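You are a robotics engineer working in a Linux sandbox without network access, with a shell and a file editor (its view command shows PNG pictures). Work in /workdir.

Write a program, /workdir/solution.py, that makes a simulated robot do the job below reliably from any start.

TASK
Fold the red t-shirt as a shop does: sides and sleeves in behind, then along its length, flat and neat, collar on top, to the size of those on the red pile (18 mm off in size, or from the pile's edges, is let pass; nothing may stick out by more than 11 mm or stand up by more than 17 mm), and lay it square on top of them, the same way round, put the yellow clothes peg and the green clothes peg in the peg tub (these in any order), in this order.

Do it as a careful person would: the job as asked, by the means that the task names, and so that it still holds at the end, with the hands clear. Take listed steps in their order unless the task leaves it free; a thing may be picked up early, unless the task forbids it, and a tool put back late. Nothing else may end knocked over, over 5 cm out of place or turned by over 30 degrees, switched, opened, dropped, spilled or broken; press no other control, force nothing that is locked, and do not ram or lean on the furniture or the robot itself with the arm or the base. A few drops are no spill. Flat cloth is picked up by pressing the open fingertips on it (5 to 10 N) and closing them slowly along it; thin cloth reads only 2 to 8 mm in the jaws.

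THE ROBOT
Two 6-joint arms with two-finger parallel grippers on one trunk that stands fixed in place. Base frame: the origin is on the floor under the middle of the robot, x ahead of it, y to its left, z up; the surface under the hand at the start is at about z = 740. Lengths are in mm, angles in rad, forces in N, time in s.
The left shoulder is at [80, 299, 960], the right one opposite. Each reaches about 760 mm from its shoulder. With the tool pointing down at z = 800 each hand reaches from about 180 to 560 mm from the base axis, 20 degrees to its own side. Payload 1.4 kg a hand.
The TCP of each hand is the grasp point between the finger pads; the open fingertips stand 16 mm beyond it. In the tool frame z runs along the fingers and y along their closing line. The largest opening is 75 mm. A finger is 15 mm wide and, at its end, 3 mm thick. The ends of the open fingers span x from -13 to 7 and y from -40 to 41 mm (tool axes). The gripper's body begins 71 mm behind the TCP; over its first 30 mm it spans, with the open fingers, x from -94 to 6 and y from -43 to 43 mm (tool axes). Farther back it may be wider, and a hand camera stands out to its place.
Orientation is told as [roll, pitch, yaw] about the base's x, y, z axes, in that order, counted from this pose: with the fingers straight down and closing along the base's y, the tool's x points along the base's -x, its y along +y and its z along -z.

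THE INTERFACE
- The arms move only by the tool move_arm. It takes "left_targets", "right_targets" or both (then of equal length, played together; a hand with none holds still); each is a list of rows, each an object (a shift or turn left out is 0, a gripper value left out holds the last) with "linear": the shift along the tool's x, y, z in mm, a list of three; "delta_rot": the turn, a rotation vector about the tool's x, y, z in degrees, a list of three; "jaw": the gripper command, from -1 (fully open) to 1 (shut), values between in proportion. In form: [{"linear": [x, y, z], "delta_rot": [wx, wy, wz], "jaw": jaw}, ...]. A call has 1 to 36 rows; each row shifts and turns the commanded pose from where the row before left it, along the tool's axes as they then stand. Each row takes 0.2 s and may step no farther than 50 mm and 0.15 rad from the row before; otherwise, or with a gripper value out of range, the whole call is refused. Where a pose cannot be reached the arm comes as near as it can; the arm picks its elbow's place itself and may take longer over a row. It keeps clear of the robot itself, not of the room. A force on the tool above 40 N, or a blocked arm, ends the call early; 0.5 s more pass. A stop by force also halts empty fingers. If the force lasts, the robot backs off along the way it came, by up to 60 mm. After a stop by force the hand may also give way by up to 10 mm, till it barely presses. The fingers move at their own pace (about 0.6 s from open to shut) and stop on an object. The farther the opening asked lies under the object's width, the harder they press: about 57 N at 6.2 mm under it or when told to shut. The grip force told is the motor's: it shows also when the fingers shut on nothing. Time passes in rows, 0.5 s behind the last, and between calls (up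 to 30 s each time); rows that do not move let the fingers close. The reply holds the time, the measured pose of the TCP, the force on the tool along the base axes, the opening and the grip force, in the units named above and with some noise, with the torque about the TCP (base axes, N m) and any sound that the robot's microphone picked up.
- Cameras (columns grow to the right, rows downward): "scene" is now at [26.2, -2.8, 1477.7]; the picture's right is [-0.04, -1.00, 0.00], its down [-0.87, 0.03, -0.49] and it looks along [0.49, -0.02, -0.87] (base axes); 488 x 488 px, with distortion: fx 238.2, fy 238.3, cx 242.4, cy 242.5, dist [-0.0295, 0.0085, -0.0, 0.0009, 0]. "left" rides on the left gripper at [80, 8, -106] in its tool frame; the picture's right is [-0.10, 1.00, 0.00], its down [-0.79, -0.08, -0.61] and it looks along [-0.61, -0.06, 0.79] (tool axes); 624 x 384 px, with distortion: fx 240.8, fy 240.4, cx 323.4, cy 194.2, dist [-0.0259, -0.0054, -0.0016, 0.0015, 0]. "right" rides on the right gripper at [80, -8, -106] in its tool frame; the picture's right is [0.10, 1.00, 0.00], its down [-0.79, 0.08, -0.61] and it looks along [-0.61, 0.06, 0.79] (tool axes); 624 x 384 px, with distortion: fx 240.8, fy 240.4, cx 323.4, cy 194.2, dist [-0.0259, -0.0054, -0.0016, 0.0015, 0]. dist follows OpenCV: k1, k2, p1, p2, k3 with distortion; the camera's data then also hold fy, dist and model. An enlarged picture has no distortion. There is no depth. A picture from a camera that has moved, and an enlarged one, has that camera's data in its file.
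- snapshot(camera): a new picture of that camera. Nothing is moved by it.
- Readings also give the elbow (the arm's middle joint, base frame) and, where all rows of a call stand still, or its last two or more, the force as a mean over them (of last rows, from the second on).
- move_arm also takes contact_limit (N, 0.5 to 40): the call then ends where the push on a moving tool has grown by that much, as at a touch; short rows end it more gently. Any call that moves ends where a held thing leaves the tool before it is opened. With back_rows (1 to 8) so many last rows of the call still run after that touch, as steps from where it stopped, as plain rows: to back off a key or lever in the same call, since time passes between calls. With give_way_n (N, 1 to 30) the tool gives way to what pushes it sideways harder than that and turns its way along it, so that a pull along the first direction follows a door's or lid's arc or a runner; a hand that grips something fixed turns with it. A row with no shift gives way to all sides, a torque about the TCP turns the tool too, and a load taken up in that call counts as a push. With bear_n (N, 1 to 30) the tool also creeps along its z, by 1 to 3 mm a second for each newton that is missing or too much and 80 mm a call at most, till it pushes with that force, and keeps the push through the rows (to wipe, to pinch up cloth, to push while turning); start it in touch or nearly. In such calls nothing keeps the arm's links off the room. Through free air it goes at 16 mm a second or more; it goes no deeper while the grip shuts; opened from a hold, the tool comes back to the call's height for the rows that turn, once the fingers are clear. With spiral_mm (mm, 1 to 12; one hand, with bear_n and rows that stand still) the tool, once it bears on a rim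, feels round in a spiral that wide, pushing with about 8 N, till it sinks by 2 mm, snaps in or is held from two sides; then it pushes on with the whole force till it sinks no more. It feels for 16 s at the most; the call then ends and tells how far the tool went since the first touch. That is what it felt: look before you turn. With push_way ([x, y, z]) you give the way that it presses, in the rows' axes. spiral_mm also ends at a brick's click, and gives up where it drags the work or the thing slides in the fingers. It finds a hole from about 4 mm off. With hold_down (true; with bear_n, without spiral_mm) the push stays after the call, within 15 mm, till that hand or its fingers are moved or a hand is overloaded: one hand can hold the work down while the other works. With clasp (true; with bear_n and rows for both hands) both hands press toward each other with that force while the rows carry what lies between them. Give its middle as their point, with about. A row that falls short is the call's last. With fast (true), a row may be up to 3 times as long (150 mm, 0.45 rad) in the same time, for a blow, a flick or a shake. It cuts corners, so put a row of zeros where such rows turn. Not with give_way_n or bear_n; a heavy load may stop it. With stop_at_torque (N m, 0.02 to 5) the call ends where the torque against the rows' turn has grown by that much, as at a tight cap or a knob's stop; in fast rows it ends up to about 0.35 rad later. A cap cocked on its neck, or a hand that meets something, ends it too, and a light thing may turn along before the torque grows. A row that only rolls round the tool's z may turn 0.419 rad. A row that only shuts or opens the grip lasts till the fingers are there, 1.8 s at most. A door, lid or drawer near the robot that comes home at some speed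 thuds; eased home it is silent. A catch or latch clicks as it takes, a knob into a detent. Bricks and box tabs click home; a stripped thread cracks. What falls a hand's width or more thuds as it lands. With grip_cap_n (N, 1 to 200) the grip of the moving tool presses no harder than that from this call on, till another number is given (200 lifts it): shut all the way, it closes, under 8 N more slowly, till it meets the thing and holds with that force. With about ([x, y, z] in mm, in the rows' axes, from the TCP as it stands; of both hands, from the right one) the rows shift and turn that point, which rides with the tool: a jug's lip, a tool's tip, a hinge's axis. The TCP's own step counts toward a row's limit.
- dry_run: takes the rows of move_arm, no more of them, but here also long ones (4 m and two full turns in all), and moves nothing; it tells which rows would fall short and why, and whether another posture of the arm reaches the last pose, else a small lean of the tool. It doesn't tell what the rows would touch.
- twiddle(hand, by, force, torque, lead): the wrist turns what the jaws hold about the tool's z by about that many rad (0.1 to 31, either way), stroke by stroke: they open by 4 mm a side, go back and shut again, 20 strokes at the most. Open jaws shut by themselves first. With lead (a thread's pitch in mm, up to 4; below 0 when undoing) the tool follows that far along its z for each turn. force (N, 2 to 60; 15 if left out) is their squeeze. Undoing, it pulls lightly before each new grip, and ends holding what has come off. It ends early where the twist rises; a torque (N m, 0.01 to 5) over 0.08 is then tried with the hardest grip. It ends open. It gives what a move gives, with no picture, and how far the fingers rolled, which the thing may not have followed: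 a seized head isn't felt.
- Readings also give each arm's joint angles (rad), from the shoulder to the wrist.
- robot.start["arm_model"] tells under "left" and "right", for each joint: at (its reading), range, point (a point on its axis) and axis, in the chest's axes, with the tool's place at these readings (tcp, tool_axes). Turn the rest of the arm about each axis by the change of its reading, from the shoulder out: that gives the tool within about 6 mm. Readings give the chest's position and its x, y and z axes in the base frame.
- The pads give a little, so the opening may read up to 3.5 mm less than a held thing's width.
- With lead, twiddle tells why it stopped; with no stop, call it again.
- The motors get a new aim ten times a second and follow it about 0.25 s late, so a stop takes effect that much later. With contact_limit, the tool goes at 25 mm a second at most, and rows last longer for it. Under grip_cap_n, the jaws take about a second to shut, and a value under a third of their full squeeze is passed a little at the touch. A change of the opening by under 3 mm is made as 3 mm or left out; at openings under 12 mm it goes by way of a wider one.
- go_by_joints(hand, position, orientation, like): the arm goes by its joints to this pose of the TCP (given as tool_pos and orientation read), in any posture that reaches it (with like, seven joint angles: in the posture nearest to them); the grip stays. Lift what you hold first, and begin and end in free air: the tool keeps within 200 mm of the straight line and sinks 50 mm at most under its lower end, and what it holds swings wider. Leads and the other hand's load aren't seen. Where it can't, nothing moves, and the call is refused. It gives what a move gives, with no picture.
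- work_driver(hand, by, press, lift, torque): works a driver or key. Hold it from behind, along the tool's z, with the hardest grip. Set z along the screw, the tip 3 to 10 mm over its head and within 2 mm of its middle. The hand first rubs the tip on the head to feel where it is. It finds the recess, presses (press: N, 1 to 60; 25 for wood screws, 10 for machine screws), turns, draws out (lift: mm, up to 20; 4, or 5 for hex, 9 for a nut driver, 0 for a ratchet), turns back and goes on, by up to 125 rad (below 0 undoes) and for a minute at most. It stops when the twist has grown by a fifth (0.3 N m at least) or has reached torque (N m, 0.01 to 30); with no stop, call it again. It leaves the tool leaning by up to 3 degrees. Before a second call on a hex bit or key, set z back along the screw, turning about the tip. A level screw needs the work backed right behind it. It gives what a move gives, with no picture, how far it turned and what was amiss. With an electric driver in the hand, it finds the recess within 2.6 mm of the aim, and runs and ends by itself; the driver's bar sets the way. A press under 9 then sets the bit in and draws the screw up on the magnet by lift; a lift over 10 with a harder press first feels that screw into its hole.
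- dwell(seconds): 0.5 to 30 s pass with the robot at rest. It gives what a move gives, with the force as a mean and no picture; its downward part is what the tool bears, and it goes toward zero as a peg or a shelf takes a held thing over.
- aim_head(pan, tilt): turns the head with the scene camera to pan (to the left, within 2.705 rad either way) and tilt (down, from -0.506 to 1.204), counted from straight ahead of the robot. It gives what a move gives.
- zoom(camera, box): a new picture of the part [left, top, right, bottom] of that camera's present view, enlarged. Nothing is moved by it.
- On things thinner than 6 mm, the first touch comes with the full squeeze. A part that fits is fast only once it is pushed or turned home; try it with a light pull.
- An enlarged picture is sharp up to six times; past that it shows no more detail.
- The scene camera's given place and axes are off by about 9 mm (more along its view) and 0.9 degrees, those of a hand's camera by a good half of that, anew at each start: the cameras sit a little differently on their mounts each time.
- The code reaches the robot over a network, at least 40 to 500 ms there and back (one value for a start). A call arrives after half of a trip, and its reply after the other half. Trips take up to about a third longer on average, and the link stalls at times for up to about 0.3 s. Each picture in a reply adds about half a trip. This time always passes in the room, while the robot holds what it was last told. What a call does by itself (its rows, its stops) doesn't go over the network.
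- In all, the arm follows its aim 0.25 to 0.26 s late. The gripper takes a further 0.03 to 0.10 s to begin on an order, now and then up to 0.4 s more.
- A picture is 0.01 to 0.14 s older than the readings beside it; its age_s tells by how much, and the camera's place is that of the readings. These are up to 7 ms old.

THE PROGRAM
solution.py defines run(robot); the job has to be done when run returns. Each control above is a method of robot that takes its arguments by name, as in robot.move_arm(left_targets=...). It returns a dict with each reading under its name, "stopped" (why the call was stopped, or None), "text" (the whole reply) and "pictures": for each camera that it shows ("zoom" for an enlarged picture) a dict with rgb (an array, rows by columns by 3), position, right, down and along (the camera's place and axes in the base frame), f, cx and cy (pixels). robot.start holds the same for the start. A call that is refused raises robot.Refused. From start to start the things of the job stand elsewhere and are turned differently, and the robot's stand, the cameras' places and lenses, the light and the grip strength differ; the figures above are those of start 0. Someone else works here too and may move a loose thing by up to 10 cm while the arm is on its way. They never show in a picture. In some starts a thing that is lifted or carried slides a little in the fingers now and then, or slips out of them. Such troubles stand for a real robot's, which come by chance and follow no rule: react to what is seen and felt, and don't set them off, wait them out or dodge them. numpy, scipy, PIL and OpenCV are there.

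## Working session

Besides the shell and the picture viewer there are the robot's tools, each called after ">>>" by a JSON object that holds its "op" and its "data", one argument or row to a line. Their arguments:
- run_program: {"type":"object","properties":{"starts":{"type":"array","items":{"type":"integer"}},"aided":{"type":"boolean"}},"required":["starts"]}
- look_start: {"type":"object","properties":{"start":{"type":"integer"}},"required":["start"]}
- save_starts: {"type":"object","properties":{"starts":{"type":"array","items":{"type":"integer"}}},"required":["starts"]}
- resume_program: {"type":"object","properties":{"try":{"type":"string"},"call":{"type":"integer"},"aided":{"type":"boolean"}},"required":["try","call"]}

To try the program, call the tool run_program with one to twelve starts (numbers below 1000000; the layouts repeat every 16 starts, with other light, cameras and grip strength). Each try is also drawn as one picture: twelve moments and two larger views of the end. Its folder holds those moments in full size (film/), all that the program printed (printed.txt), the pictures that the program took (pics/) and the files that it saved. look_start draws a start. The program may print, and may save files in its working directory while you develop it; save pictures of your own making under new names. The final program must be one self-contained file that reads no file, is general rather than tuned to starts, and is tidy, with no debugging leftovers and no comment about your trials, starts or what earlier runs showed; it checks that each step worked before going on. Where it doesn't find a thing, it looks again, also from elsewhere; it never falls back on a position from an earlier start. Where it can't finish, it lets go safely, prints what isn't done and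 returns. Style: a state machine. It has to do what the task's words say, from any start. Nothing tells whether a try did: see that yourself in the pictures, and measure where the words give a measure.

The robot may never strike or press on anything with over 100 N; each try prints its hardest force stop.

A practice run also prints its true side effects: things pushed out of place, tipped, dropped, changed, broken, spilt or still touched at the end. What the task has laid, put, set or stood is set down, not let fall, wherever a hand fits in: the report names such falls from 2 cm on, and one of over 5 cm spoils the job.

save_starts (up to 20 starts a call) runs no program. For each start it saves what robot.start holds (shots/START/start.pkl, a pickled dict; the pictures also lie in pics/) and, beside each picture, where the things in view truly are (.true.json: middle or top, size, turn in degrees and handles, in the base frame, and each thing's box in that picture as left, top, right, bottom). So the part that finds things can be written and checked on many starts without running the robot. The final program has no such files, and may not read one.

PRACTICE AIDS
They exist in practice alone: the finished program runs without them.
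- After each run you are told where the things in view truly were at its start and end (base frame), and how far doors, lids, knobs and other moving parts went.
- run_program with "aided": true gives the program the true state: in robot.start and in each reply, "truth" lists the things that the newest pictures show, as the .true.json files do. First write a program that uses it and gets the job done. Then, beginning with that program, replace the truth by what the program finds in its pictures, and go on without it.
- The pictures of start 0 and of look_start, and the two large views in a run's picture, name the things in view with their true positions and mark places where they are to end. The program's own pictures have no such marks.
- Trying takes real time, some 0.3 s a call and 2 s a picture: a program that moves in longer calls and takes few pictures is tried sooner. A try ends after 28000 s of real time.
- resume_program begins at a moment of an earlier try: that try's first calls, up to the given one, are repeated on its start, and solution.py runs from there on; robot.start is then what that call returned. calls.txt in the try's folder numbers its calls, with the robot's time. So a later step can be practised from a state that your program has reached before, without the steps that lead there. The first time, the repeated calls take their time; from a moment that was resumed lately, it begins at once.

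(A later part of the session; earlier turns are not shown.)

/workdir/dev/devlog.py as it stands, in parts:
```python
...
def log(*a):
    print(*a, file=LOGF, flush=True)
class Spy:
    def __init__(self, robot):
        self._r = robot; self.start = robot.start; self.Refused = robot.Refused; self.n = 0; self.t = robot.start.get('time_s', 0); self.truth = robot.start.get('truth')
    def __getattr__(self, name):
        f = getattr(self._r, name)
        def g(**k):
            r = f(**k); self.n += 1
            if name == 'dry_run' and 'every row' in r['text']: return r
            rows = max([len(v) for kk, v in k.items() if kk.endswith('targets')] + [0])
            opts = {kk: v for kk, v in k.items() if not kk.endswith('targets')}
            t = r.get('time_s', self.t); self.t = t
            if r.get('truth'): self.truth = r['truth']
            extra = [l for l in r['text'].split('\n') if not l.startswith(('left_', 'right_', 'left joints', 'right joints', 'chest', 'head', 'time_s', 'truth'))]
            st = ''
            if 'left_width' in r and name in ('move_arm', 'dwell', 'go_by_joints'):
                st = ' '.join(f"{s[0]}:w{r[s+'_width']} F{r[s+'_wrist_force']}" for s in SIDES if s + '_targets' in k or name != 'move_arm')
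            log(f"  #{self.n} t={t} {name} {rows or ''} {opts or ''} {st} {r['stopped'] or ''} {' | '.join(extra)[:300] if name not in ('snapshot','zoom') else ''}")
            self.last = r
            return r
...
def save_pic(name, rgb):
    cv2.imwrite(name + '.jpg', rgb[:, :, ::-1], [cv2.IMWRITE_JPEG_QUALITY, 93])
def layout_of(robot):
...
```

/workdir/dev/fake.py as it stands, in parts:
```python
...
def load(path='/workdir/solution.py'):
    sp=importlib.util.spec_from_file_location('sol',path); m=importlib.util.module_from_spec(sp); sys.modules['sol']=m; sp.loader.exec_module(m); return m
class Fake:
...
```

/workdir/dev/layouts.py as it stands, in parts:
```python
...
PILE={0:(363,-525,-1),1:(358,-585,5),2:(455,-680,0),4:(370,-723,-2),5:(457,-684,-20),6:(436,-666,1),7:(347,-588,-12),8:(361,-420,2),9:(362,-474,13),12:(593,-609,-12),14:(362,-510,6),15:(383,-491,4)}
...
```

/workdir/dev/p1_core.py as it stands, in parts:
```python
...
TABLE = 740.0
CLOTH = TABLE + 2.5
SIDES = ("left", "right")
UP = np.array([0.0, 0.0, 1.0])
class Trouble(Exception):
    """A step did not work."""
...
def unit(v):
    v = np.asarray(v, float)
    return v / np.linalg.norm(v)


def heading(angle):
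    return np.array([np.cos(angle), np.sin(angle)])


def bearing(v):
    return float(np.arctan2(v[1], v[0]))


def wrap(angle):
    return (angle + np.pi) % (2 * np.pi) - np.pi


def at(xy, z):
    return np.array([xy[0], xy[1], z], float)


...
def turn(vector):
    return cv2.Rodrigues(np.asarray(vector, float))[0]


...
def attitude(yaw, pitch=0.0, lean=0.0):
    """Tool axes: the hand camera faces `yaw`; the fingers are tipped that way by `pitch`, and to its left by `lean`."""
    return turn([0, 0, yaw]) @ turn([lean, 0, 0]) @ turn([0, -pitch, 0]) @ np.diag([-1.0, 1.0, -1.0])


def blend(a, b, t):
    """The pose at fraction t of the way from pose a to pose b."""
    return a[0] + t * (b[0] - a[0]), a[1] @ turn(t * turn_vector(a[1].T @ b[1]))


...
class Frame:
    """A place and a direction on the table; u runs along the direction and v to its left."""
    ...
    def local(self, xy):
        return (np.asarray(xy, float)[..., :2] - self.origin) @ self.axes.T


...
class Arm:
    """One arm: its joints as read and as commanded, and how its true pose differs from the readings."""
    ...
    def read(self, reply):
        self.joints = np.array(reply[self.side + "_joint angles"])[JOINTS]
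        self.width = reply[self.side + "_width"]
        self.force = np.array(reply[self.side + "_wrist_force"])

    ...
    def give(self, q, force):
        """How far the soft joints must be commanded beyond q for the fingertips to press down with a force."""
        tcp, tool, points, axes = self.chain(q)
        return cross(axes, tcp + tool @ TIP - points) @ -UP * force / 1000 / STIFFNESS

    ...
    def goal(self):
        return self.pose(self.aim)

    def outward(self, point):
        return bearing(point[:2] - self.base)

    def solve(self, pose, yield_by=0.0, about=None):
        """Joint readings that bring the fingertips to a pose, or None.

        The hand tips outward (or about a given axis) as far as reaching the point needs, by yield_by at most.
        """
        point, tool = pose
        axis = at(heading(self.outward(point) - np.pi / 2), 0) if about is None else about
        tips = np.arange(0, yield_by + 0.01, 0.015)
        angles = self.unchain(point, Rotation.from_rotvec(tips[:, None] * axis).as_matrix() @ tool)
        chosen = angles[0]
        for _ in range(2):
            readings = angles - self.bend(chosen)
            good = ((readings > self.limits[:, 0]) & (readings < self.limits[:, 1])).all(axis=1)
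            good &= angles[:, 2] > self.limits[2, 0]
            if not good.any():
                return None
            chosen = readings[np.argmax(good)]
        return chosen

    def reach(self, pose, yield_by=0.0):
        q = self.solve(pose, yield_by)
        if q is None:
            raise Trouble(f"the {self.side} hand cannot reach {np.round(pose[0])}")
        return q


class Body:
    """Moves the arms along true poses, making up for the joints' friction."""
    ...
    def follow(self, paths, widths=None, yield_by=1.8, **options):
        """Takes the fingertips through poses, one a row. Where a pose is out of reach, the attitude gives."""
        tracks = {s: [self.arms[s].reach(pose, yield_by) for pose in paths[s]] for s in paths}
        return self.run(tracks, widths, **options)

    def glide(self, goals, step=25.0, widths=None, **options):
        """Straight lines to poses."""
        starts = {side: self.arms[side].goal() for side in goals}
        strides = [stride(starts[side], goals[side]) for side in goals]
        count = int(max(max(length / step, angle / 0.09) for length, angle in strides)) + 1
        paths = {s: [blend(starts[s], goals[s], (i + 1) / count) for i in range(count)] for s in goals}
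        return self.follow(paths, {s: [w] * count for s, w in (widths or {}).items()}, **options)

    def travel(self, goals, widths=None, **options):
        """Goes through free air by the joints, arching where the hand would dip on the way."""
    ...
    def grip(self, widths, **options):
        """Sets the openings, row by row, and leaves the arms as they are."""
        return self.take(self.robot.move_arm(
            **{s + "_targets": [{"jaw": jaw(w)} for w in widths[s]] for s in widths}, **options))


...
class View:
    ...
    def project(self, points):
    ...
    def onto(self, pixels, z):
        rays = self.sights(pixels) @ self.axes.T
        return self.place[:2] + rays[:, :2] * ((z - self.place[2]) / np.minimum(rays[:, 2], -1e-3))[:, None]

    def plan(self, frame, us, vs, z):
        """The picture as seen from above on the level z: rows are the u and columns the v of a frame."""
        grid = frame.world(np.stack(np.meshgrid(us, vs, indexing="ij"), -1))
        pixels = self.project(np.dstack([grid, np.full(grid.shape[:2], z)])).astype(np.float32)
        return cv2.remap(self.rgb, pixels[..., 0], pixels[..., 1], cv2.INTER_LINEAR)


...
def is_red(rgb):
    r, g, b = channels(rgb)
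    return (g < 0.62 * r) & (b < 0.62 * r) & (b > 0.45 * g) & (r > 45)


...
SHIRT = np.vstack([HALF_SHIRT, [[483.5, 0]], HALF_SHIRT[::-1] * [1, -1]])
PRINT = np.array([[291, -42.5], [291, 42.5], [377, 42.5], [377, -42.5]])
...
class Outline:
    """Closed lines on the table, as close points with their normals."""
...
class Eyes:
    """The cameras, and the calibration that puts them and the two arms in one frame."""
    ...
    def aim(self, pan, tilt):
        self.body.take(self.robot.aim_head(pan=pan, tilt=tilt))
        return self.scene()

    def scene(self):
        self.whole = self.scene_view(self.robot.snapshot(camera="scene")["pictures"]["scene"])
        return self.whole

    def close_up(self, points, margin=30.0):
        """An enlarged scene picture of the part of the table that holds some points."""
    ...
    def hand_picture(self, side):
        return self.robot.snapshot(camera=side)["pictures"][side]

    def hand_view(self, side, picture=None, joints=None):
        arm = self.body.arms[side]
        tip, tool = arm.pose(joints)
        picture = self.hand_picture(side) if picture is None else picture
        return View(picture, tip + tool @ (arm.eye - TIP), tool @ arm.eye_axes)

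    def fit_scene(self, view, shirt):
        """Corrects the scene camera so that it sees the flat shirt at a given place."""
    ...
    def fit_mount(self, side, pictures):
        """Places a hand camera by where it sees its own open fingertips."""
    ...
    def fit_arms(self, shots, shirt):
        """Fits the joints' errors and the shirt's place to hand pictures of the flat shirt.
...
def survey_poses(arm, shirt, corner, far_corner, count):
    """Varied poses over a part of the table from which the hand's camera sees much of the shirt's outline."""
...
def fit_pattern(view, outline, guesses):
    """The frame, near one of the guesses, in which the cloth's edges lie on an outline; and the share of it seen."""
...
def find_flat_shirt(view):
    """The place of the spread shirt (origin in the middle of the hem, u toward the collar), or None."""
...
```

```bash
cd /workdir
cat > dev/p2_cloth.py <<'E'


# ---------------------------------------------------------------- seeing the cloth

def rectangle(length, width):
    return np.array([[1, 1], [1, -1], [-1, -1], [-1, 1]]) * [length / 2, width / 2]


def cloth_outline(view, z, pile):
    """Points round the largest red patch on the level z, leaving out the pile's corners' hull."""
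    cell, origin = 1.5, np.array([120.0, -900.0])
    red = is_red(view.plan(Frame(origin, 0), np.arange(0, 750, cell), np.arange(0, 1300, cell), z)).astype(np.uint8)
    if pile is not None:
        hull = (view.onto(view.project(pile), z) - origin) / cell
        cv2.fillConvexPoly(red, cv2.convexHull(np.round(hull[:, ::-1]).astype(np.int32)), 0)
    red = cv2.morphologyEx(red, cv2.MORPH_OPEN, np.ones((3, 3)))
    contours = cv2.findContours(cv2.morphologyEx(red, cv2.MORPH_CLOSE, np.ones((3, 3))), cv2.RETR_EXTERNAL,
                                cv2.CHAIN_APPROX_NONE)[0]
    if not contours:
        raise Trouble("the shirt is not in view")
    return max(contours, key=cv2.contourArea)[:, 0, ::-1] * cell + origin


def border(points, start, end, sign):
    """The straight line v = offset + slope * u along one side of an outline, between two values of u."""
    us = np.arange(start, end, 6.0)
    near = np.abs(points[:, 0] - us[:, None]) < 3
    seen = near.any(axis=1)
    if seen.sum() < 5:
        raise Trouble("an edge of the shirt is not in view")
    us, vs = us[seen], sign * np.where(near, sign * points[:, 1], -np.inf).max(axis=1)[seen]
    weights = np.ones(len(us))
    for _ in range(10):
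        slope, offset = np.polyfit(us, vs, 1, w=weights)
        weights = (1 + ((vs - offset - slope * us) / 3) ** 2) ** -0.5
    return offset, slope


def furthest(points, direction):
    return points[np.argmax(points @ direction)]


# ---------------------------------------------------------------- handling the cloth

PINCH_OPENING, PINCH_FORCE = 32.0, 7.0


def pinch_pose(arm, xy, yaw, pitch=0.0, z=CLOTH):
    """The hand's pose for a pinch, tipped no more than reaching the place needs."""
    point = at(xy, z)
    side = np.sign(wrap(arm.outward(point) - yaw))
    for more in np.arange(0, 0.76 - pitch, 0.03):
        for lean in (0.0, 0.07 * side, 0.14 * side):
            tool = attitude(yaw, pitch + more, lean)
            if all(arm.solve((point + shift, tool)) is not None
                   for shift in (35 * UP, at(6 * heading(arm.outward(point)), 0))):
                return point + 7 * abs(np.sin(pitch + more)) * UP, tool
    raise Trouble(f"the {arm.side} hand cannot reach {np.round(point)}")


def pinch(body, poses, opening=PINCH_OPENING):
    """Presses the open fingertips on the cloth, closes them along it and lifts a little."""
    body.travel({s: (p + 35 * UP, tool) for s, (p, tool) in poses.items()}, {s: opening for s in poses})
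    heights = [24, 14, 7, 2] + [0] * 11
    forces = PINCH_FORCE * np.r_[0, 0, 0, 0, 0.3, 0.6, np.linspace(0.85, 1.15, 9)]
    widths = np.r_[[opening] * 6, np.linspace(opening, 0, 7), 0, 0]
    tracks = {}
    for side, (point, tool) in poses.items():
        arm = body.arms[side]
        angles = [arm.reach((point + height * UP, tool), 0.1) for height in heights]
        tracks[side] = [q + arm.give(q, force) for q, force in zip(angles, forces)]
    body.run(tracks, {s: widths for s in poses}, settle=False)
    for s in poses: log('closed', s, body.arms[s].pose()[0] - poses[s][0], body.arms[s].width)  # DEV
    body.follow({s: [(p + height * UP, tool) for height in (0, 8, 16)] for s, (p, tool) in poses.items()})
    if any(body.arms[s].width < 1 for s in poses):
        raise Trouble("a pinch took no cloth")


def let_go(body, sides, opening=22.0):
    """Opens the fingers and draws them back along themselves."""
    body.grip({s: [opening] for s in sides})
    paths = {}
    for side in sides:
        point, tool = body.arms[side].goal()
        paths[side] = [(point - tool[:, 2] * back + rise * UP, tool)
                       for back, rise in ((10, 0), (22, 2), (30, 15), (30, 45), (30, 75))]
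    body.follow(paths)


def fractions(count):
    return np.arange(1, count + 1) / count
E
cat > dev/e6.py <<'E'
PARK = {"left": (np.array([290., 260, 930]), attitude(-0.1)), "right": (np.array([230., -540, 930]), attitude(-0.9))}
WIDTH, LENGTH = 215., 244.
def err(body, *sides):
    for side in sides:
        a = body.arms[side]; p, R = a.pose(); g, G = a.goal()
        log(f"{side} at {p} err {p-g} w {a.width}")
def calibrate(body, eyes):
    body.travel(PARK)
    view = eyes.aim(-0.3, 1.0)
    shirt = find_flat_shirt(view)
    close = eyes.close_up(shirt.world(SHIRT))
    shots = []
    yc = shirt.origin[1]
    for side, a, b in (("right", (320, max(yc - 250, -480)), (600, 0)), ("left", (310, -190), (540, min(yc + 330, 170)))):
        arm = body.arms[side]
        for k, pose in enumerate(survey_poses(arm, shirt, a, b, 14)):
            try: body.travel({side: pose})
            except Trouble: continue
            shots.append((side, arm.joints, eyes.hand_picture(side)))
        if side == 'right':
            body.travel({side: (np.array([400., -100, 930]), attitude(0.5))})
            eyes.scene(); pv = eyes.close_up(np.array([[250, -350], [700, -800]]), 20); save_pic('pile', pv.rgb); pickle.dump(vars(pv), open('pile.pkl', 'wb'))
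        body.travel({side: PARK[side]})
        eyes.fit_mount(side, [p for s, q, p in shots if s == side])
    shirt, mis = eyes.fit_arms(shots, shirt)
    eyes.fit_scene(close, shirt)
    log('misfit', mis); log('shirt', shirt.origin, np.degrees(shirt.angle))
    pickle.dump((body.robot.start, shots, vars(close), shirt.origin, shirt.angle), open('cal.pkl', 'wb'))
    eyes.scene()
    return shirt

class Job:
    def __init__(self, robot):
        self.lay = layout_of(robot); self.robot = robot = Spy(robot)
        self.body = Body(robot); self.eyes = Eyes(self.body); self.left, self.right = self.body.arms['left'], self.body.arms['right']
    def shot(self, name, hands=(), box=((220, 220), (720, -540))):
        v = self.eyes.close_up(np.array(box), 30); save_pic(name, v.rgb); pickle.dump(vars(v), open(name + '.pkl', 'wb'))
        for s in hands:
            h = self.eyes.hand_view(s); save_pic(name + s, h.rgb); pickle.dump(vars(h), open(name + s + '.pkl', 'wb'))
        return v
    def mark(self, name):
        state = dict(arms={s: {k: v for k, v in vars(a).items()} for s, a in self.body.arms.items()}, eyes=(self.eyes.shift, self.eyes.spin), n=self.robot.n,
                     job={k: (vars(v) if isinstance(v, Frame) else v) for k, v in vars(self).items() if k not in ('robot', 'body', 'eyes', 'left', 'right')})
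        pickle.dump(state, open('state_' + name + '.pkl', 'wb')); log('=====', name, self.robot.n)
    def setup(self):
        self.shirt = calibrate(self.body, self.eyes)
        T = self.robot.seen
        top = max([t for t in self.robot.piles], key=lambda t: t['centre'][2])
        self.pile = Frame(top['centre'], wrap(np.radians(top['yaw'] + 90)))
        self.pile_box = np.array([at(p, z) for p in self.pile.world(rectangle(LENGTH + 40, WIDTH + 40)) for z in (740, 781)])
        left = min([T['peg tub']['centre'][1] - 75] + [T[n]['centre'][1] - 40 for n in ('green clothes peg', 'yellow clothes peg')])
        right = self.pile.world(rectangle(LENGTH, WIDTH))[:, 1].max()
        self.y_hem = min(left - 20, max(100, right + 530)); log('y_hem', self.y_hem, left, right)

    def turn_over(self):
        body, shirt, left, right = self.body, self.shirt, self.left, self.right
        hem_u, shoulder_u, fold_v = 13.0, 459.0, WIDTH / 2
        span = shoulder_u - hem_u
        hem = shirt.world([hem_u, fold_v])
        pinch(body, {"left": pinch_pose(left, hem, shirt.angle, -0.3 if hem[0] < 230 else 0.0)})
        u = shoulder_u
        while np.linalg.norm(shirt.world([u, fold_v]) - right.base) > 600:
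            u -= 5
        shoulder = shirt.world([u, fold_v])
        direction = right.outward(shoulder) - 0.8
        if u < shoulder_u - 20:
            gap = min(u - hem_u - 20, 410)
            body.glide({"left": (at(shoulder - gap * heading(shirt.angle), CLOTH + np.sqrt((span - 15) ** 2 - gap ** 2)), attitude(shirt.angle, -0.2))})
        body.glide({"left": (at(shoulder - 385 * heading(direction), CLOTH + 175), attitude(direction))})
        upper = Outline([SHIRT, PRINT], lambda u, v: (u > 285) & (v > -190))
        view = self.shot('a1')
        guesses = [Frame(shoulder - Frame((0, 0), shirt.angle + a).world([shoulder_u, fold_v]), shirt.angle + a) for a in (0, -.2, -.4)]
        frame, share = fit_pattern(view, upper, guesses)
        log('upper', shoulder, frame.world([shoulder_u, fold_v]), np.degrees(frame.angle), share)
        shoulder = frame.world([shoulder_u, fold_v])
        yaw = 0.6 * right.outward(shoulder) + 0.4 * frame.angle
        pinch(body, {"right": pinch_pose(right, shoulder, yaw)})
        self.shot('a2', ['right'])
        starts = {s: body.arms[s].goal() for s in SIDES}
        line = starts["right"][0] - starts["left"][0]
        middle = starts["left"][0] + line / 2
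        taut = span + self.opt['taut']
        top = np.array([735, self.y_hem - hem_u - span / 2, 1140.0])
        def hands(centre, direction, length):
            return {s: centre + k * length / 2 * direction for s, k in (("left", -1), ("right", 1))}
        ends = {s: attitude(-np.pi / 2, 0, 1.3) for s in SIDES}
        paths = {s: [] for s in SIDES}
        for t in fractions(16):
            early = min(1, 2 * t)
            angle = bearing(line) + t * (-np.pi / 2 - bearing(line))
            points = hands(middle + (top - middle) * [t ** 1.5, t, min(1, 1.4 * t)], unit(at(heading(angle), line[2] / np.linalg.norm(line[:2]) * (1 - early))), np.linalg.norm(line) + t * (taut - np.linalg.norm(line)))
            for s in SIDES:
                paths[s].append((points[s], blend(starts[s], (top, ends[s]), t)[1]))
        body.follow(paths)
        err(body, *SIDES); save_pic('a3', self.eyes.scene().rgb)
        paths = {s: [] for s in SIDES}
        for t in fractions(20):
            centre = np.array([top[0] + t * (280 - top[0]), top[1], np.interp(t, [0, 0.2, 0.88, 1], [top[2], 1025, 770, 752])])
            points = hands(centre, np.array([0, -1, 0]), np.interp(t, [0.9, 1], [taut, span + 5]))
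            for s in SIDES:
                paths[s].append((points[s], attitude(-np.pi / 2, 0, np.interp(t, [0, 0.7], [1.3, 0.45]))))
        body.follow(paths)
        err(body, *SIDES); self.shot('a4', SIDES)
        let_go(body, SIDES)
        self.strip = Frame((280 + fold_v, self.y_hem), -np.pi / 2)

    def look(self, name, z):
        self.body.travel(PARK)
        return self.strip.local(cloth_outline(self.shot(name), z, self.pile_box))

    def fold_side(self):
        body = self.body
        outline = self.look('b0', TABLE + 4)
        offset, slope = border(outline, 30, 440, -1)
        corners = {"left": furthest(outline, [-1, 1]) + [14, -13], "right": furthest(outline, [0.2, 1]) + [-3, -22]}
        log('near edge', offset, np.degrees(slope), corners, 'top', outline[:, 0].max())
        poses = {s: pinch_pose(body.arms[s], self.strip.world(c), body.arms[s].outward(self.strip.world(c))) for s, c in corners.items()}
        pinch(body, poses)
        self.shot('b1', SIDES)
        paths = {}
        for s, (u, v) in corners.items():
            depth = v - (offset + slope * u + WIDTH) - 3
            start = body.arms[s].goal()
            end = self.strip.world([u + 2 * depth * slope, v - 2 * depth])
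            paths[s] = [(at(start[0][:2] + t * (end - start[0][:2]), TABLE + 19 + 0.75 * depth * np.sin(np.pi * t)), blend(start, (start[0], attitude(0.0, 0.5)), t)[1]) for t in fractions(14)]
        body.follow(paths)
        err(body, *SIDES); self.shot('b2', SIDES)
        let_go(body, SIDES)

    def measure_strip(self, outline, start, end):
        (near, near_slope), (far, far_slope) = border(outline, start, end, -1), border(outline, start, end, 1)
        log('widths', [far - near + (far_slope - near_slope) * u for u in (start, end)], 'u', outline[:, 0].min(), outline[:, 0].max())
        world = self.strip.world(outline)
        frame = Frame(self.strip.world([0, (near + far) / 2]), self.strip.angle + np.arctan((near_slope + far_slope) / 2))
        self.strip = Frame(frame.world([frame.local(world)[:, 0].max() - 499, 0]), frame.angle)
        return self.strip.local(world)

    def fold_length(self):
        body = self.body
        outline = self.measure_strip(self.look('c0', TABLE + 5), 30, 440)
        strip = self.strip
        if self.opt['hands'] == 1:
            hem = outline[(np.abs(outline[:, 1]) < 20) & (outline[:, 0] < 100), 0].mean()
            spots = {"right": np.array([hem + 10, 0])}
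            yaws = {"right": (0.3 * max(0, self.y_hem) / 100, 0.0)}
        else:
            spots = {"left": furthest(outline, [-1, -0.6]) + [15, 20], "right": furthest(outline, [-1, 0.6]) + [15, -20]}
            yaws = {"left": (-self.opt['cyaw'], 0.45), "right": (self.opt['cyaw'], 0.45)}
        log('spots', spots)
        poses = {s: pinch_pose(body.arms[s], strip.world(spots[s]), *yaws[s], z=CLOTH + 1) for s in spots}
        if len(poses) == 2:
            body.travel({s: (p + [0, 70 if s == 'left' else -70, 70], R) for s, (p, R) in poses.items()})
        pinch(body, poses)
        self.shot('c1', list(spots))
        starts = {s: body.arms[s].goal() for s in spots}
        if len(spots) == 2:
            drag = max(0, -280 - strip.world([499, 0])[1])
            height, lead = 190, 150 - drag
            body.glide({s: (at(strip.world(spots[s] + [lead - 50, 0]), TABLE + height), starts[s][1]) for s in spots})
            view = self.shot('c2')
            outline = strip.local(cloth_outline(view, TABLE + 5, self.pile_box))
            top = outline[:, 0].max(); log('top', top, 499 - drag)
        else:
            top = 499
        starts = {s: body.arms[s].goal() for s in spots}
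        paths = {}
        for s in spots:
            u0, z0 = strip.local(starts[s][0])[0], starts[s][0][2] - TABLE
            u1 = top - 5 - 12
            apex = top - 250
            knots = [u0, max(apex - 25, u0 + 1), max(apex + 25, u0 + 2), u1]
            paths[s] = []
            for t in fractions(18):
                u = u0 + t * (u1 - u0)
                tool = starts[s][1] if len(spots) == 2 else blend(starts[s], (starts[s][0], attitude(0.0, 0.0, 0.0) @ turn([-0.5 * 0, 0, 0])), t)[1]
                paths[s].append((at(strip.world([u, spots[s][1]]), TABLE + np.interp(u, knots, [z0, 215, 215, 28])), tool))
        body.follow(paths)
        err(body, *spots); self.shot('c3', list(spots))
        let_go(body, list(spots))
        self.strip = Frame(strip.world([top - 499, 0]), strip.angle)

    def stack(self):
        body, right = self.body, self.right
        outline = self.measure_strip(self.look('d0', TABLE + 8), 285, 450)
        strip, pile = self.strip, self.pile
        offset, slope = border(outline[:, ::-1], -80, 80, -1)
        log('fold edge', offset, np.degrees(slope), 'length', 499 - offset)
        inset, opening = self.opt['grip']
        spot = strip.world([offset + inset, 0])
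        pinch(body, {"right": pinch_pose(right, spot, strip.angle + np.pi / 2, z=CLOTH + 2)}, opening)
        self.shot('d1', ['right'])
        start = right.goal()
        yaw = strip.angle + np.pi / 2
        path = [(at(strip.world([offset + inset + 200 * t, 0]), start[0][2] + 290 * t), attitude(yaw)) for t in fractions(10)]
        body.follow({"right": path})
        self.shot('d2', ['right'], box=((220, 100), (820, -700)))
        top = at(pile.world([LENGTH / 2 + 40, 0]), 781 + LENGTH)
        body.glide({"right": (top + 10 * UP, attitude(pile.angle - np.pi / 2, 0, 0.9))})
        save_pic('d3', self.eyes.scene().rgb); err(body, 'right')
        path = []
        for t in fractions(16):
            u = LENGTH / 2 + 40 - t * (LENGTH + 40 - 12)
            path.append((at(pile.world([u, 0]), 781 + np.interp(t, [0, 0.85, 1], [LENGTH, 35, 18])), attitude(pile.angle - np.pi / 2, 0, np.interp(t, [0, 1], [0.9, 0.5]))))
        body.follow({"right": path})
        err(body, 'right'); self.shot('d4', ['right'], box=pile.world(rectangle(300, 300)))
        let_go(body, ['right'], 35)
        body.glide({"right": (at(pile.world([-30, 0]), 930), attitude(pile.angle, -0.3))})
        self.shot('d5', ['right'], box=pile.world(rectangle(300, 300)))
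        body.travel({"right": (np.array([400., -100, 930]), attitude(0.5))})
        self.shot('d6', box=pile.world(rectangle(300, 300)))

def run(robot):
    job = Job(robot)
    job.opt = dict(zip(('taut', 'hands', 'cyaw', 'grip'), {0: (20, 2, 0.8, (12, 60)), 1: (30, 1, 0, (12, 60)), 3: (10, 2, 1.1, (5, 50)), 4: (20, 1, 0, (25, 60)), 6: (30, 2, 0.8, (15, 74)), 9: (20, 2, 1.1, (12, 40)), 10: (20, 1, 0, (5, 50)), 15: (20, 2, 0.9, (20, 74))}[job.lay]))
    try:
        for step in (job.setup, job.turn_over, job.fold_side, job.fold_length, job.stack):
            job.mark(step.__name__); step()
    except Trouble as e:
        print('trouble', e); log('trouble', e); save_pic('trouble', job.eyes.scene().rgb)
    print('t', job.robot.t)
E
python - <<'E'
s=open('/workdir/dev/devlog.py').read()
s=s.replace("self.truth = robot.start.get('truth')\n","self.seen = {}; self.piles = []; self.note(robot.start.get('truth'))\n    def note(self, truth):\n        for t in truth or []:\n            self.seen[t['name']] = t\n            if 'folded' in t['name']: self.piles.append(t)\n")
s=s.replace("if r.get('truth'): self.truth = r['truth']","self.note(r.get('truth'))")
open('/workdir/dev/devlog.py','w').write(s)
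E
cat > dev/t_fake.py <<'E'
import sys; sys.path.insert(0,'/workdir/dev')
from fake import *
from layouts import PILE
os.makedirs('/tmp/f',exist_ok=True); os.chdir('/tmp/f'); open('log.txt','w')
m=load(); del sys.modules['sol']
for s in map(int,sys.argv[1:]):
    st=pickle.load(open(f'/workdir/shots/{s}/start.pkl','rb'))
    T={}
    for f in glob.glob(f'/workdir/shots/{s}/pics/*.true.json'):
        for t in json.load(open(f))['things']: T[t['name']]=t
    p=PILE.get(s,(420,-660,0)); T['folded red t-shirt']=dict(name='folded red t-shirt',centre=[p[0],p[1],771],yaw=p[2]-90)
    st['truth']=list(T.values()); t=T['red t-shirt']; hem=np.array(t['own_corners'])[:2,:2].mean(0)
    m.find_flat_shirt=lambda v: m.Frame(hem,m.bearing(np.array(t['neck'][:2])-hem))
    m.Eyes.fit_arms=lambda self,shots,shirt:(shirt,0); m.Eyes.fit_scene=lambda *a:0; m.Eyes.fit_mount=lambda *a:0
    m.fit_pattern=lambda v,o,g:(g[min(1,len(g)-1)],1)
    def outline(view,z,pile):
        fr=sys._getframe(1); job=fr.f_locals['self']; name=fr.f_locals.get('name','c2')
        P=m.Outline([m.SHIRT]).points; P[:,1]=np.maximum(P[:,1],-107)
        if name>='c': P[:,1]=np.minimum(P[:,1],107)
        if name>='d': P[:,0]=np.maximum(P[:,0],255)
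        if name=='c2': P[:,0]-=fr.f_locals['drag']
        return job.strip.world(P)
    m.cloth_outline=outline
    try: print(s,end=' '); m.run(Fake(m,st))
    except Exception as e:
        import traceback; print(s,traceback.format_exc()[-600:])
E
cat dev/p1_core.py dev/p2_cloth.py dev/devlog.py dev/e6.py > solution.py; python dev/t_fake.py 0 1 3 4 6 9 10 15
```

```text
0 t 191.3
1 t 186.29999999999995
3 trouble the left hand cannot reach [ 735.  -25. 1140.]
t 103.20000000000002
4 trouble the left hand cannot reach [ 735.   -9. 1140.]
t 103.00000000000004
6 trouble the left hand cannot reach [ 735.   16. 1140.]
t 100.9
9 trouble the right hand cannot reach [ 280. -278.  752.]
t 105.50000000000003
10 trouble the left hand cannot reach [ 735.   12. 1140.]
t 98.3
15 trouble the right hand cannot reach [ 275. -307.  761.]
t 117.10000000000001
```

```bash
cd /workdir; python - <<'E'
s=open('dev/p1_core.py').read()
s=s.replace('''    def solve(self, pose, yield_by=0.0, about=None):
        """Joint readings that bring the fingertips to a pose, or None.

        The hand tips outward (or about a given axis) as far as reaching the point needs, by yield_by at most.
        """
        point, tool = pose
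        axis = at(heading(self.outward(point) - np.pi / 2), 0) if about is None else about
        tips = np.arange(0, yield_by + 0.01, 0.015)
''','''    def solve(self, pose, yield_by=0.0):
        """Joint readings that bring the fingertips to a pose, or None.

        The hand tips outward or inward as far as reaching the point needs, by yield_by at most.
        """
        point, tool = pose
        axis = at(heading(self.outward(point) - np.pi / 2), 0)
        tips = np.outer(np.arange(0, yield_by + 0.01, 0.015), [1, -1]).ravel()[1:]
''')
open('dev/p1_core.py','w').write(s)
E
cat > /tmp/t.py <<'E'
import sys,pickle; sys.path.insert(0,'dev')
from p1_core import *
st=pickle.load(open('shots/0/start.pkl','rb'))
L=Arm('left',st); R=Arm('right',st)
for y in (-30,20,100,200):
  for z in (1140,1030):
    print(y,z,[max([x for x in range(500,820,5) if L.solve((np.array([x,y,z]),attitude(-np.pi/2,p,l)),0.) is not None]+[0]) for l,p in ((1.,0),(1.3,0),(1.5,0),(1.3,.2),(1.3,.4))])
for l in (0,.15,.3,.45):
    print(l,[min(x for x in range(150,500,5) if R.solve((np.array([x,y,752]),attitude(-np.pi/2,0,l))) is not None) for y in (-260,-300,-350,-400)])
E
python /tmp/t.py
```

```text
-30 1140 [0, 610, 660, 655, 680]
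-30 1030 [595, 675, 705, 710, 735]
20 1140 [545, 655, 700, 690, 710]
20 1030 [645, 715, 740, 745, 760]
100 1140 [615, 710, 745, 730, 745]
100 1030 [695, 760, 785, 780, 795]
200 1140 [665, 750, 785, 765, 770]
200 1030 [740, 795, 815, 810, 815]
0 [170, 160, 150, 150]
0.15 [210, 200, 160, 150]
0.3 [250, 245, 205, 150]
0.45 [290, 285, 250, 150]
```

```bash
cd /workdir; python - <<'E'
s=open('dev/e6.py').read()
a=s.index('        top = np.array([735'); b=s.index("        err(body, *SIDES); self.shot('a4'")
s=s[:a]+'''        ys = {"left": self.y_hem - hem_u, "right": self.y_hem - shoulder_u}
        ends = {"left": attitude(-np.pi / 2, 0.25, 1.3), "right": attitude(-np.pi / 2, 0, 1.3)}
        tops = {"left": np.array([745, ys["left"], 1075]), "right": np.array([745, ys["right"], 1145])}
        for s in SIDES:
            while body.arms[s].solve((tops[s], ends[s]), 0.1) is None:
                tops[s][0] -= 10
        def apart(centre, direction, length):
            return {s: centre + k * length / 2 * unit(direction) for s, k in (("left", -1), ("right", 1))}
        top, across = (tops["left"] + tops["right"]) / 2, tops["right"] - tops["left"]
        paths = {s: [] for s in SIDES}
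        for t in fractions(16):
            early = min(1, 2 * t)
            direction = at(heading(bearing(line) + t * wrap(bearing(across) - bearing(line))), (line[2] + early * (across[2] - line[2])) / span)
            points = apart(middle + (top - middle) * [t ** 1.5, t, min(1, 1.4 * t)], direction, np.linalg.norm(line) + t * (taut - np.linalg.norm(line)))
            for s in SIDES:
                paths[s].append((points[s], blend(starts[s], (top, ends[s]), t)[1]))
        body.follow(paths)
        err(body, *SIDES); save_pic('a3', self.eyes.scene().rgb)
        paths = {s: [] for s in SIDES}
        for t in fractions(20):
            centre = np.array([top[0] + t * (280 - top[0]), top[1], np.interp(t, [0, 0.12, 0.88, 1], [top[2], 1040, 770, 752])])
            points = apart(centre, across * [max(0, 1 - 2 * t), 1, max(0, 1 - 2 * t)], np.interp(t, [0.9, 1], [taut, span + 5]))
            for s in SIDES:
                paths[s].append((points[s], blend((top, ends[s]), (top, attitude(-np.pi / 2, 0, 0.45)), min(1, t / 0.7))[1]))
        body.follow(paths)
'''+s[b:]
open('dev/e6.py','w').write(s)
E
cat dev/p1_core.py dev/p2_cloth.py dev/devlog.py dev/e6.py > solution.py; python dev/t_fake.py 0 1 3 4 6 9 10 15; grep -v "^  #" /tmp/f/log.txt | tail -40
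```

```text
0 t 191.3
1 t 185.89999999999998
3 t 196.49999999999994
4 t 188.89999999999998
6 t 193.19999999999996
9 t 194.50000000000006
10 t 183.79999999999998
15 t 199.69999999999996
closed right [ -6.5 -10.4 -23.5] 3
right at [ 387.3 -466.6  768.3] err [-0.1  0.   0.1] w 3
===== stack 164
widths [np.float64(213.99999999999997), np.float64(214.0)] u 255.0 498.6764705882353
fold edge 255.32352941176472 -6.571772392139889e-15 length 243.67647058823528
closed right [ -5.7  -1.8 -13.2] 3
right at [ 581.7 -659.8 1035. ] err [-0.1  0.1 -0. ] w 3
right at [ 309.8 -659.8  799.2] err [-0.1  0.1  0.1] w 3
===== setup 0
misfit 0
shirt [255.5 -89.5] -1.0071643489674702
y_hem 154.7484251997144 215.0 -375.2515748002856
===== turn_over 98
closed left [ -3.1  10.5 -14.9] 3
upper [571.3  12.5] [571.3  12.5] -12.466320251583936 1
closed right [-35.4 -22.9 -47. ] 3
left at [ 744.8  149.  1073.8] err [-0.1  0.  -0.1] w 3
right at [ 744.5 -311.5 1145.9] err [-0.2 -0.1 -0.1] w 3
left at [279.8 144.5 752. ] err [-0.1  0.1  0. ] w 3
right at [ 279.5 -306.7  752.3] err [-0.2  0.   0.2] w 3
===== fold_side 128
near edge -107.00000000000001 5.995137714488338e-15 {'left': array([ 14.7, 169. ]), 'right': array([376.6, 258.6])} top 498.6764705882353
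closed left [-21.1   6.8 -31.1] 3
closed right [-40.   -5.4 -44.9] 3
left at [440.2 140.1 759. ] err [-0.1  0.1  0. ] w 3
right at [ 350.5 -222.   759.3] err [-0.2 -0.1  0.2] w 3
===== fold_length 148
widths [np.float64(214.00000000000003), np.float64(213.99999999999994)] u -6.55186037543834e-15 498.6764705882353
spots {'left': array([ 15.3, -87. ]), 'right': array([15.3, 87. ])}
closed left [-25.   17.2 -13.7] 3
closed right [-30.1 -29.8 -48.2] 3
top 434.7484251997144 435.0719546114791
left at [ 300.4 -262.5  768. ] err [-0.1  0.1  0. ] w 3
right at [ 474.1 -262.8  768.3] err [-0.2 -0.   0.1] w 3
===== stack 173
widths [np.float64(213.99999999999997), np.float64(214.0)] u 255.0 498.6764705882353
fold edge 255.32352941176472 -6.571772392139889e-15 length 243.67647058823528
closed right [ -6.5  -8.6 -19.6] 3
right at [ 544.2 -479.7 1034.9] err [-0.2  0.  -0. ] w 3
right at [ 273.  -498.5  799.2] err [-0.1  0.1  0.1] w 3
```

>>> {"op": "run_program", "data": {
  "starts": [0,1,3,4,6,9,10,15],
  "aided": true
}}

```text
start 0: the program ran to its end; ended at 123 s after 116 calls; force stops 0; side effects: ts tee is still touched; picture: runs/016_start0/film.png
truly, at the start (base frame, mm): red t-shirt middle [457.0, -104.0, 742.0], its own corners (two of the hem, then the upper outer ends) [[197.0, 78.0, 742.0], [197.0, -286.0, 743.0], [584.0, -378.0, 742.0], [584.0, 170.0, 742.0]], the middle of its top edge [681.0, -104.0, 742.0], 100% lying open; yellow clothes peg middle [304.0, 363.0, 748.0], turned 162.0 degrees; tub top [435.0, 290.0, 744.0], turned -90.0 degrees; green clothes peg middle [339.0, 225.0, 748.0], turned -67.0 degrees; peg tub middle [435.0, 290.0, 760.0], turned -90.0 degrees
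truly, at the end (base frame, mm): red t-shirt middle [367.0, -26.0, 765.0], its own corners (two of the hem, then the upper outer ends) [[183.0, 94.0, 881.0], [141.0, -37.0, 742.0], [446.0, -313.0, 742.0], [448.0, 201.0, 741.0]], the middle of its top edge [571.0, -52.0, 742.0], 71% lying open; yellow clothes peg middle [304.0, 363.0, 748.0], turned 162.0 degrees; tub top [435.0, 290.0, 744.0], turned -90.0 degrees; green clothes peg middle [339.0, 225.0, 748.0], turned -67.0 degrees; peg tub middle [435.0, 290.0, 760.0], turned -90.0 degrees
trouble stopped in row 6 (right hand): the held thing left the tool; the commanded pose is now the measured one
t 122.7

start 1: the program ran to its end; ended at 112 s after 102 calls; force stops 0; side effects: none; picture: runs/016_start1/film.png
truly, at the start (base frame, mm): red t-shirt middle [448.0, -185.0, 742.0], its own corners (two of the hem, then the upper outer ends) [[186.0, -6.0, 742.0], [191.0, -371.0, 743.0], [578.0, -458.0, 742.0], [571.0, 91.0, 742.0]], the middle of its top edge [672.0, -182.0, 742.0], 100% lying open; yellow clothes peg middle [345.0, 145.0, 748.0], turned -109.0 degrees; tub top [435.0, 190.0, 744.0], turned -90.0 degrees; green clothes peg middle [238.0, 128.0, 748.0], turned 124.0 degrees; peg tub middle [435.0, 190.0, 760.0], turned -90.0 degrees
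truly, at the end (base frame, mm): red t-shirt middle [448.0, -185.0, 742.0], its own corners (two of the hem, then the upper outer ends) [[186.0, -6.0, 742.0], [191.0, -371.0, 743.0], [578.0, -458.0, 742.0], [571.0, 91.0, 742.0]], the middle of its top edge [672.0, -182.0, 742.0], 100% lying open; yellow clothes peg middle [345.0, 145.0, 748.0], turned -109.0 degrees; tub top [435.0, 190.0, 744.0], turned -90.0 degrees; green clothes peg middle [238.0, 128.0, 748.0], turned 124.0 degrees; folded red t-shirt middle [358.0, -585.0, 771.0], turned -85.0 degrees; folded red t-shirt middle [360.0, -590.0, 750.0], turned -88.0 degrees; peg tub middle [435.0, 190.0, 760.0], turned -90.0 degrees
trouble left hand would fall short: row 7 (row 7: the arm would meet the robot's body; short by 6.0 mm and 0.017 rad; another posture of the arm reaches the last pose)
t 111.4

start 3: the program ran to its end; ended at 101 s after 102 calls; force stops 0; side effects: none; picture: runs/016_start3/film.png
truly, at the start (base frame, mm): red t-shirt middle [494.0, -245.0, 742.0], its own corners (two of the hem, then the upper outer ends) [[234.0, -63.0, 742.0], [234.0, -427.0, 743.0], [621.0, -520.0, 743.0], [621.0, 29.0, 743.0]], the middle of its top edge [718.0, -245.0, 742.0], 100% lying open; yellow clothes peg middle [335.0, 137.0, 748.0], turned -81.0 degrees; tub top [485.0, 140.0, 744.0], turned -90.0 degrees; green clothes peg middle [342.0, 43.0, 748.0], turned -178.0 degrees; peg tub middle [485.0, 140.0, 760.0], turned -90.0 degrees
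truly, at the end (base frame, mm): red t-shirt middle [494.0, -245.0, 742.0], its own corners (two of the hem, then the upper outer ends) [[234.0, -63.0, 742.0], [234.0, -427.0, 743.0], [621.0, -520.0, 743.0], [621.0, 29.0, 743.0]], the middle of its top edge [718.0, -245.0, 742.0], 100% lying open; yellow clothes peg middle [335.0, 137.0, 748.0], turned -81.0 degrees; tub top [485.0, 140.0, 744.0], turned -90.0 degrees; green clothes peg middle [342.0, 43.0, 748.0], turned -178.0 degrees; folded red t-shirt middle [403.0, -647.0, 771.0], turned -89.0 degrees; folded red t-shirt middle [401.0, -655.0, 750.0], turned -91.0 degrees; peg tub middle [485.0, 140.0, 760.0], turned -90.0 degrees
trouble left hand would fall short: row 4, 5, 6, 7 (row 4: the arm would meet the robot's body; short by 5.0 mm and 0.0 rad; no clear posture reaches the last pose from here; it does with the tool turned by [-0.175, 0.192, 0.017] rad about the base axes)
t 101.1

start 4: the program ran to its end; ended at 103 s after 102 calls; force stops 0; side effects: none; picture: runs/016_start4/film.png
truly, at the start (base frame, mm): red t-shirt middle [494.0, -295.0, 742.0], its own corners (two of the hem, then the upper outer ends) [[234.0, -113.0, 742.0], [234.0, -477.0, 743.0], [621.0, -569.0, 743.0], [621.0, -21.0, 743.0]], the middle of its top edge [718.0, -295.0, 742.0], 100% lying open; yellow clothes peg middle [322.0, 144.0, 748.0], turned -77.0 degrees; tub top [485.0, 90.0, 744.0], turned -90.0 degrees; green clothes peg middle [310.0, 54.0, 748.0], turned -146.0 degrees; peg tub middle [485.0, 90.0, 760.0], turned -90.0 degrees
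truly, at the end (base frame, mm): red t-shirt middle [494.0, -295.0, 742.0], its own corners (two of the hem, then the upper outer ends) [[234.0, -113.0, 742.0], [234.0, -477.0, 743.0], [621.0, -569.0, 743.0], [621.0, -21.0, 743.0]], the middle of its top edge [718.0, -295.0, 742.0], 100% lying open; yellow clothes peg middle [322.0, 144.0, 748.0], turned -77.0 degrees; tub top [485.0, 90.0, 744.0], turned -90.0 degrees; green clothes peg middle [310.0, 54.0, 748.0], turned -146.0 degrees; folded red t-shirt middle [370.0, -723.0, 771.0], turned -92.0 degrees; folded red t-shirt middle [367.0, -733.0, 750.0], turned -95.0 degrees; peg tub middle [485.0, 90.0, 760.0], turned -90.0 degrees
trouble left hand would fall short: row 3, 4, 5, 6, 7 (row 3: the arm would meet the robot's body; short by 7.0 mm and 0.0 rad; no clear posture reaches the last pose from here; it does with the tool turned by [-0.175, 0.192, 0.0] rad about the base axes)
t 102.3

start 6: the program ran to its end; ended at 129 s after 102 calls; force stops 0; side effects: none; picture: runs/016_start6/film.png
truly, at the start (base frame, mm): red t-shirt middle [444.0, -245.0, 742.0], its own corners (two of the hem, then the upper outer ends) [[184.0, -63.0, 742.0], [184.0, -427.0, 743.0], [571.0, -520.0, 743.0], [571.0, 29.0, 743.0]], the middle of its top edge [668.0, -245.0, 742.0], 100% lying open; yellow clothes peg middle [217.0, 217.0, 748.0], turned -1.0 degrees; tub top [435.0, 140.0, 744.0], turned -90.0 degrees; green clothes peg middle [281.0, 74.0, 748.0], turned 4.0 degrees; peg tub middle [435.0, 140.0, 760.0], turned -90.0 degrees
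truly, at the end (base frame, mm): red t-shirt middle [444.0, -245.0, 742.0], its own corners (two of the hem, then the upper outer ends) [[184.0, -63.0, 742.0], [184.0, -427.0, 743.0], [571.0, -520.0, 743.0], [571.0, 29.0, 743.0]], the middle of its top edge [668.0, -245.0, 742.0], 100% lying open; tub top [435.0, 140.0, 744.0], turned -90.0 degrees; green clothes peg middle [281.0, 74.0, 748.0], turned 4.0 degrees; folded red t-shirt middle [436.0, -666.0, 771.0], turned -89.0 degrees; folded red t-shirt middle [434.0, -674.0, 750.0], turned -91.0 degrees; peg tub middle [435.0, 140.0, 760.0], turned -90.0 degrees
trouble left hand would fall short: row 6, 7 (row 6: the arm would meet the robot's body; short by 8.0 mm and 0.017 rad; no clear posture reaches the last pose from here; it does with the tool turned by [-0.175, 0.192, 0.052] rad about the base axes)
t 128.4

start 9: the program ran to its end; ended at 137 s after 116 calls; force stops 0; side effects: ts tee is still touched; picture: runs/016_start9/film.png
truly, at the start (base frame, mm): red t-shirt middle [454.0, -89.0, 742.0], its own corners (two of the hem, then the upper outer ends) [[186.0, 82.0, 742.0], [203.0, -283.0, 743.0], [593.0, -357.0, 742.0], [568.0, 191.0, 742.0]], the middle of its top edge [678.0, -79.0, 742.0], 100% lying open; yellow clothes peg middle [219.0, 344.0, 748.0], turned -113.0 degrees; tub top [435.0, 290.0, 744.0], turned -90.0 degrees; green clothes peg middle [264.0, 244.0, 748.0], turned 26.0 degrees; peg tub middle [435.0, 290.0, 760.0], turned -90.0 degrees
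truly, at the end (base frame, mm): red t-shirt middle [347.0, -9.0, 765.0], its own corners (two of the hem, then the upper outer ends) [[166.0, 106.0, 864.0], [130.0, -12.0, 740.0], [440.0, -290.0, 742.0], [402.0, 220.0, 741.0]], the middle of its top edge [549.0, -24.0, 742.0], 69% lying open; yellow clothes peg middle [219.0, 344.0, 748.0], turned -113.0 degrees; tub top [435.0, 290.0, 744.0], turned -90.0 degrees; green clothes peg middle [264.0, 244.0, 748.0], turned 26.0 degrees; peg tub middle [435.0, 290.0, 760.0], turned -90.0 degrees
trouble a pinch took no cloth
t 136.5

start 10: the program ran to its end; ended at 112 s after 102 calls; force stops 0; side effects: none; picture: runs/016_start10/film.png
truly, at the start (base frame, mm): red t-shirt middle [444.0, -245.0, 742.0], its own corners (two of the hem, then the upper outer ends) [[184.0, -63.0, 742.0], [184.0, -427.0, 743.0], [571.0, -520.0, 743.0], [571.0, 29.0, 743.0]], the middle of its top edge [668.0, -245.0, 742.0], 100% lying open; yellow clothes peg middle [241.0, 176.0, 748.0], turned 33.0 degrees; tub top [435.0, 140.0, 744.0], turned -90.0 degrees; green clothes peg middle [301.0, 75.0, 748.0], turned -15.0 degrees; peg tub middle [435.0, 140.0, 760.0], turned -90.0 degrees
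truly, at the end (base frame, mm): red t-shirt middle [444.0, -245.0, 742.0], its own corners (two of the hem, then the upper outer ends) [[184.0, -63.0, 742.0], [184.0, -427.0, 743.0], [571.0, -520.0, 743.0], [571.0, 29.0, 743.0]], the middle of its top edge [668.0, -245.0, 742.0], 100% lying open; tub top [435.0, 140.0, 744.0], turned -90.0 degrees; green clothes peg middle [301.0, 75.0, 748.0], turned -15.0 degrees; folded red t-shirt middle [340.0, -651.0, 771.0], turned -74.0 degrees; folded red t-shirt middle [343.0, -652.0, 750.0], turned -77.0 degrees; peg tub middle [435.0, 140.0, 760.0], turned -90.0 degrees
trouble left hand would fall short: row 6, 7 (row 6: the arm would meet the robot's body; short by 8.0 mm and 0.017 rad; no clear posture reaches the last pose from here; it does with the tool turned by [-0.192, 0.175, 0.052] rad about the base axes)
t 111.6

start 15: the program ran to its end; ended at 108 s after 102 calls; force stops 0; side effects: none; picture: runs/016_start15/film.png
truly, at the start (base frame, mm): red t-shirt middle [515.0, -94.0, 742.0], its own corners (two of the hem, then the upper outer ends) [[259.0, 93.0, 742.0], [252.0, -272.0, 743.0], [637.0, -371.0, 742.0], [647.0, 178.0, 742.0]], the middle of its top edge [739.0, -98.0, 742.0], 100% lying open; yellow clothes peg middle [366.0, 388.0, 748.0], turned -112.0 degrees; tub top [485.0, 290.0, 744.0], turned -90.0 degrees; green clothes peg middle [297.0, 273.0, 748.0], turned 60.0 degrees; peg tub middle [485.0, 290.0, 760.0], turned -90.0 degrees
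truly, at the end (base frame, mm): red t-shirt middle [515.0, -94.0, 742.0], its own corners (two of the hem, then the upper outer ends) [[259.0, 93.0, 742.0], [252.0, -272.0, 743.0], [637.0, -371.0, 742.0], [647.0, 178.0, 742.0]], the middle of its top edge [739.0, -98.0, 742.0], 100% lying open; yellow clothes peg middle [366.0, 388.0, 748.0], turned -112.0 degrees; tub top [485.0, 290.0, 744.0], turned -90.0 degrees; green clothes peg middle [297.0, 273.0, 748.0], turned 60.0 degrees; folded red t-shirt middle [383.0, -491.0, 771.0], turned -86.0 degrees; folded red t-shirt middle [384.0, -497.0, 750.0], turned -89.0 degrees; peg tub middle [485.0, 290.0, 760.0], turned -90.0 degrees
trouble left hand would fall short: row 5, 6, 7 (row 5: the arm would meet the robot's body; short by 4.0 mm and 0.017 rad; no clear posture reaches the last pose from here; it does with the tool turned by [-0.175, 0.192, 0.0] rad about the base axes)
t 108.0
```

```bash
cd /workdir; for s in 0 1 3 4 6 9 10 15; do echo "--- $s"; grep -v "^  #" runs/016_start$s/log.txt | grep -v misfit | cut -c1-200; done
```

```text
--- 0
===== setup 0
shirt [ 199.2 -112.5] -2.256319096337127
y_hem 114.61282081466061 185.0 -415.3871791853394
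===== turn_over 98
closed left [-3.   0.2  2.3] 2.9
upper [587.2 -20.2] [564.7  -3.3] -11.540816428879461 0.3133047210300429
closed right [-2.4 -4.6 -1.5] 1.0
trouble stopped in row 6 (right hand): the held thing left the tool; the commanded pose is now the measured one
--- 1
===== setup 0
shirt [ 181.7 -188.8] 1.2178442212196459
y_hem 68.0 88.0 -467.2760693399231
===== turn_over 98
trouble left hand would fall short: row 7 (row 7: the arm would meet the robot's body; short by 6.0 mm and 0.017 rad; another posture of the arm reaches the last pose)
--- 3
===== setup 0
shirt [ 243.  -247.9] 0.40706365551340484
y_hem -17.0 3.0 -537.3871791853394
===== turn_over 98
trouble left hand would fall short: row 4, 5, 6, 7 (row 4: the arm would meet the robot's body; short by 5.0 mm and 0.0 rad; no clear posture reaches the last pose from here; it does with the tool tur
--- 4
===== setup 0
shirt [ 222.3 -298.9] -1.8701036529091932
y_hem -6.0 14.0 -611.3077474977421
===== turn_over 98
trouble left hand would fall short: row 3, 4, 5, 6, 7 (row 3: the arm would meet the robot's body; short by 7.0 mm and 0.0 rad; no clear posture reaches the last pose from here; it does with the tool 
--- 6
===== setup 0
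shirt [ 176.8 -249.2] -0.25303842151358896
y_hem 14.0 34.0 -556.3871791853394
===== turn_over 98
trouble left hand would fall short: row 6, 7 (row 6: the arm would meet the robot's body; short by 8.0 mm and 0.017 rad; no clear posture reaches the last pose from here; it does with the tool turned 
--- 9
===== setup 0
shirt [193.2 -98.4] 4.1043048146759045
y_hem 184.0 204.0 -341.8111894056357
===== turn_over 98
closed left [-3.6  3.   2.9] 4.1
upper [553.6  35.3] [508.9  83.1] 6.3088391522676766 0.30042918454935624
closed right [-1.  -3.9  0.3] 0.0
trouble a pinch took no cloth
--- 10
===== setup 0
shirt [ 198.1 -245.2] 1.6316024500576098
y_hem 15.0 35.0 -514.0366102769568
===== turn_over 98
trouble left hand would fall short: row 6, 7 (row 6: the arm would meet the robot's body; short by 8.0 mm and 0.017 rad; no clear posture reaches the last pose from here; it does with the tool turned 
--- 15
===== setup 0
shirt [242.8 -96.1] -1.2368078775893077
y_hem 154.7484251997144 215.0 -375.2515748002856
===== turn_over 98
trouble left hand would fall short: row 5, 6, 7 (row 5: the arm would meet the robot's body; short by 4.0 mm and 0.017 rad; no clear posture reaches the last pose from here; it does with the tool turn
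```

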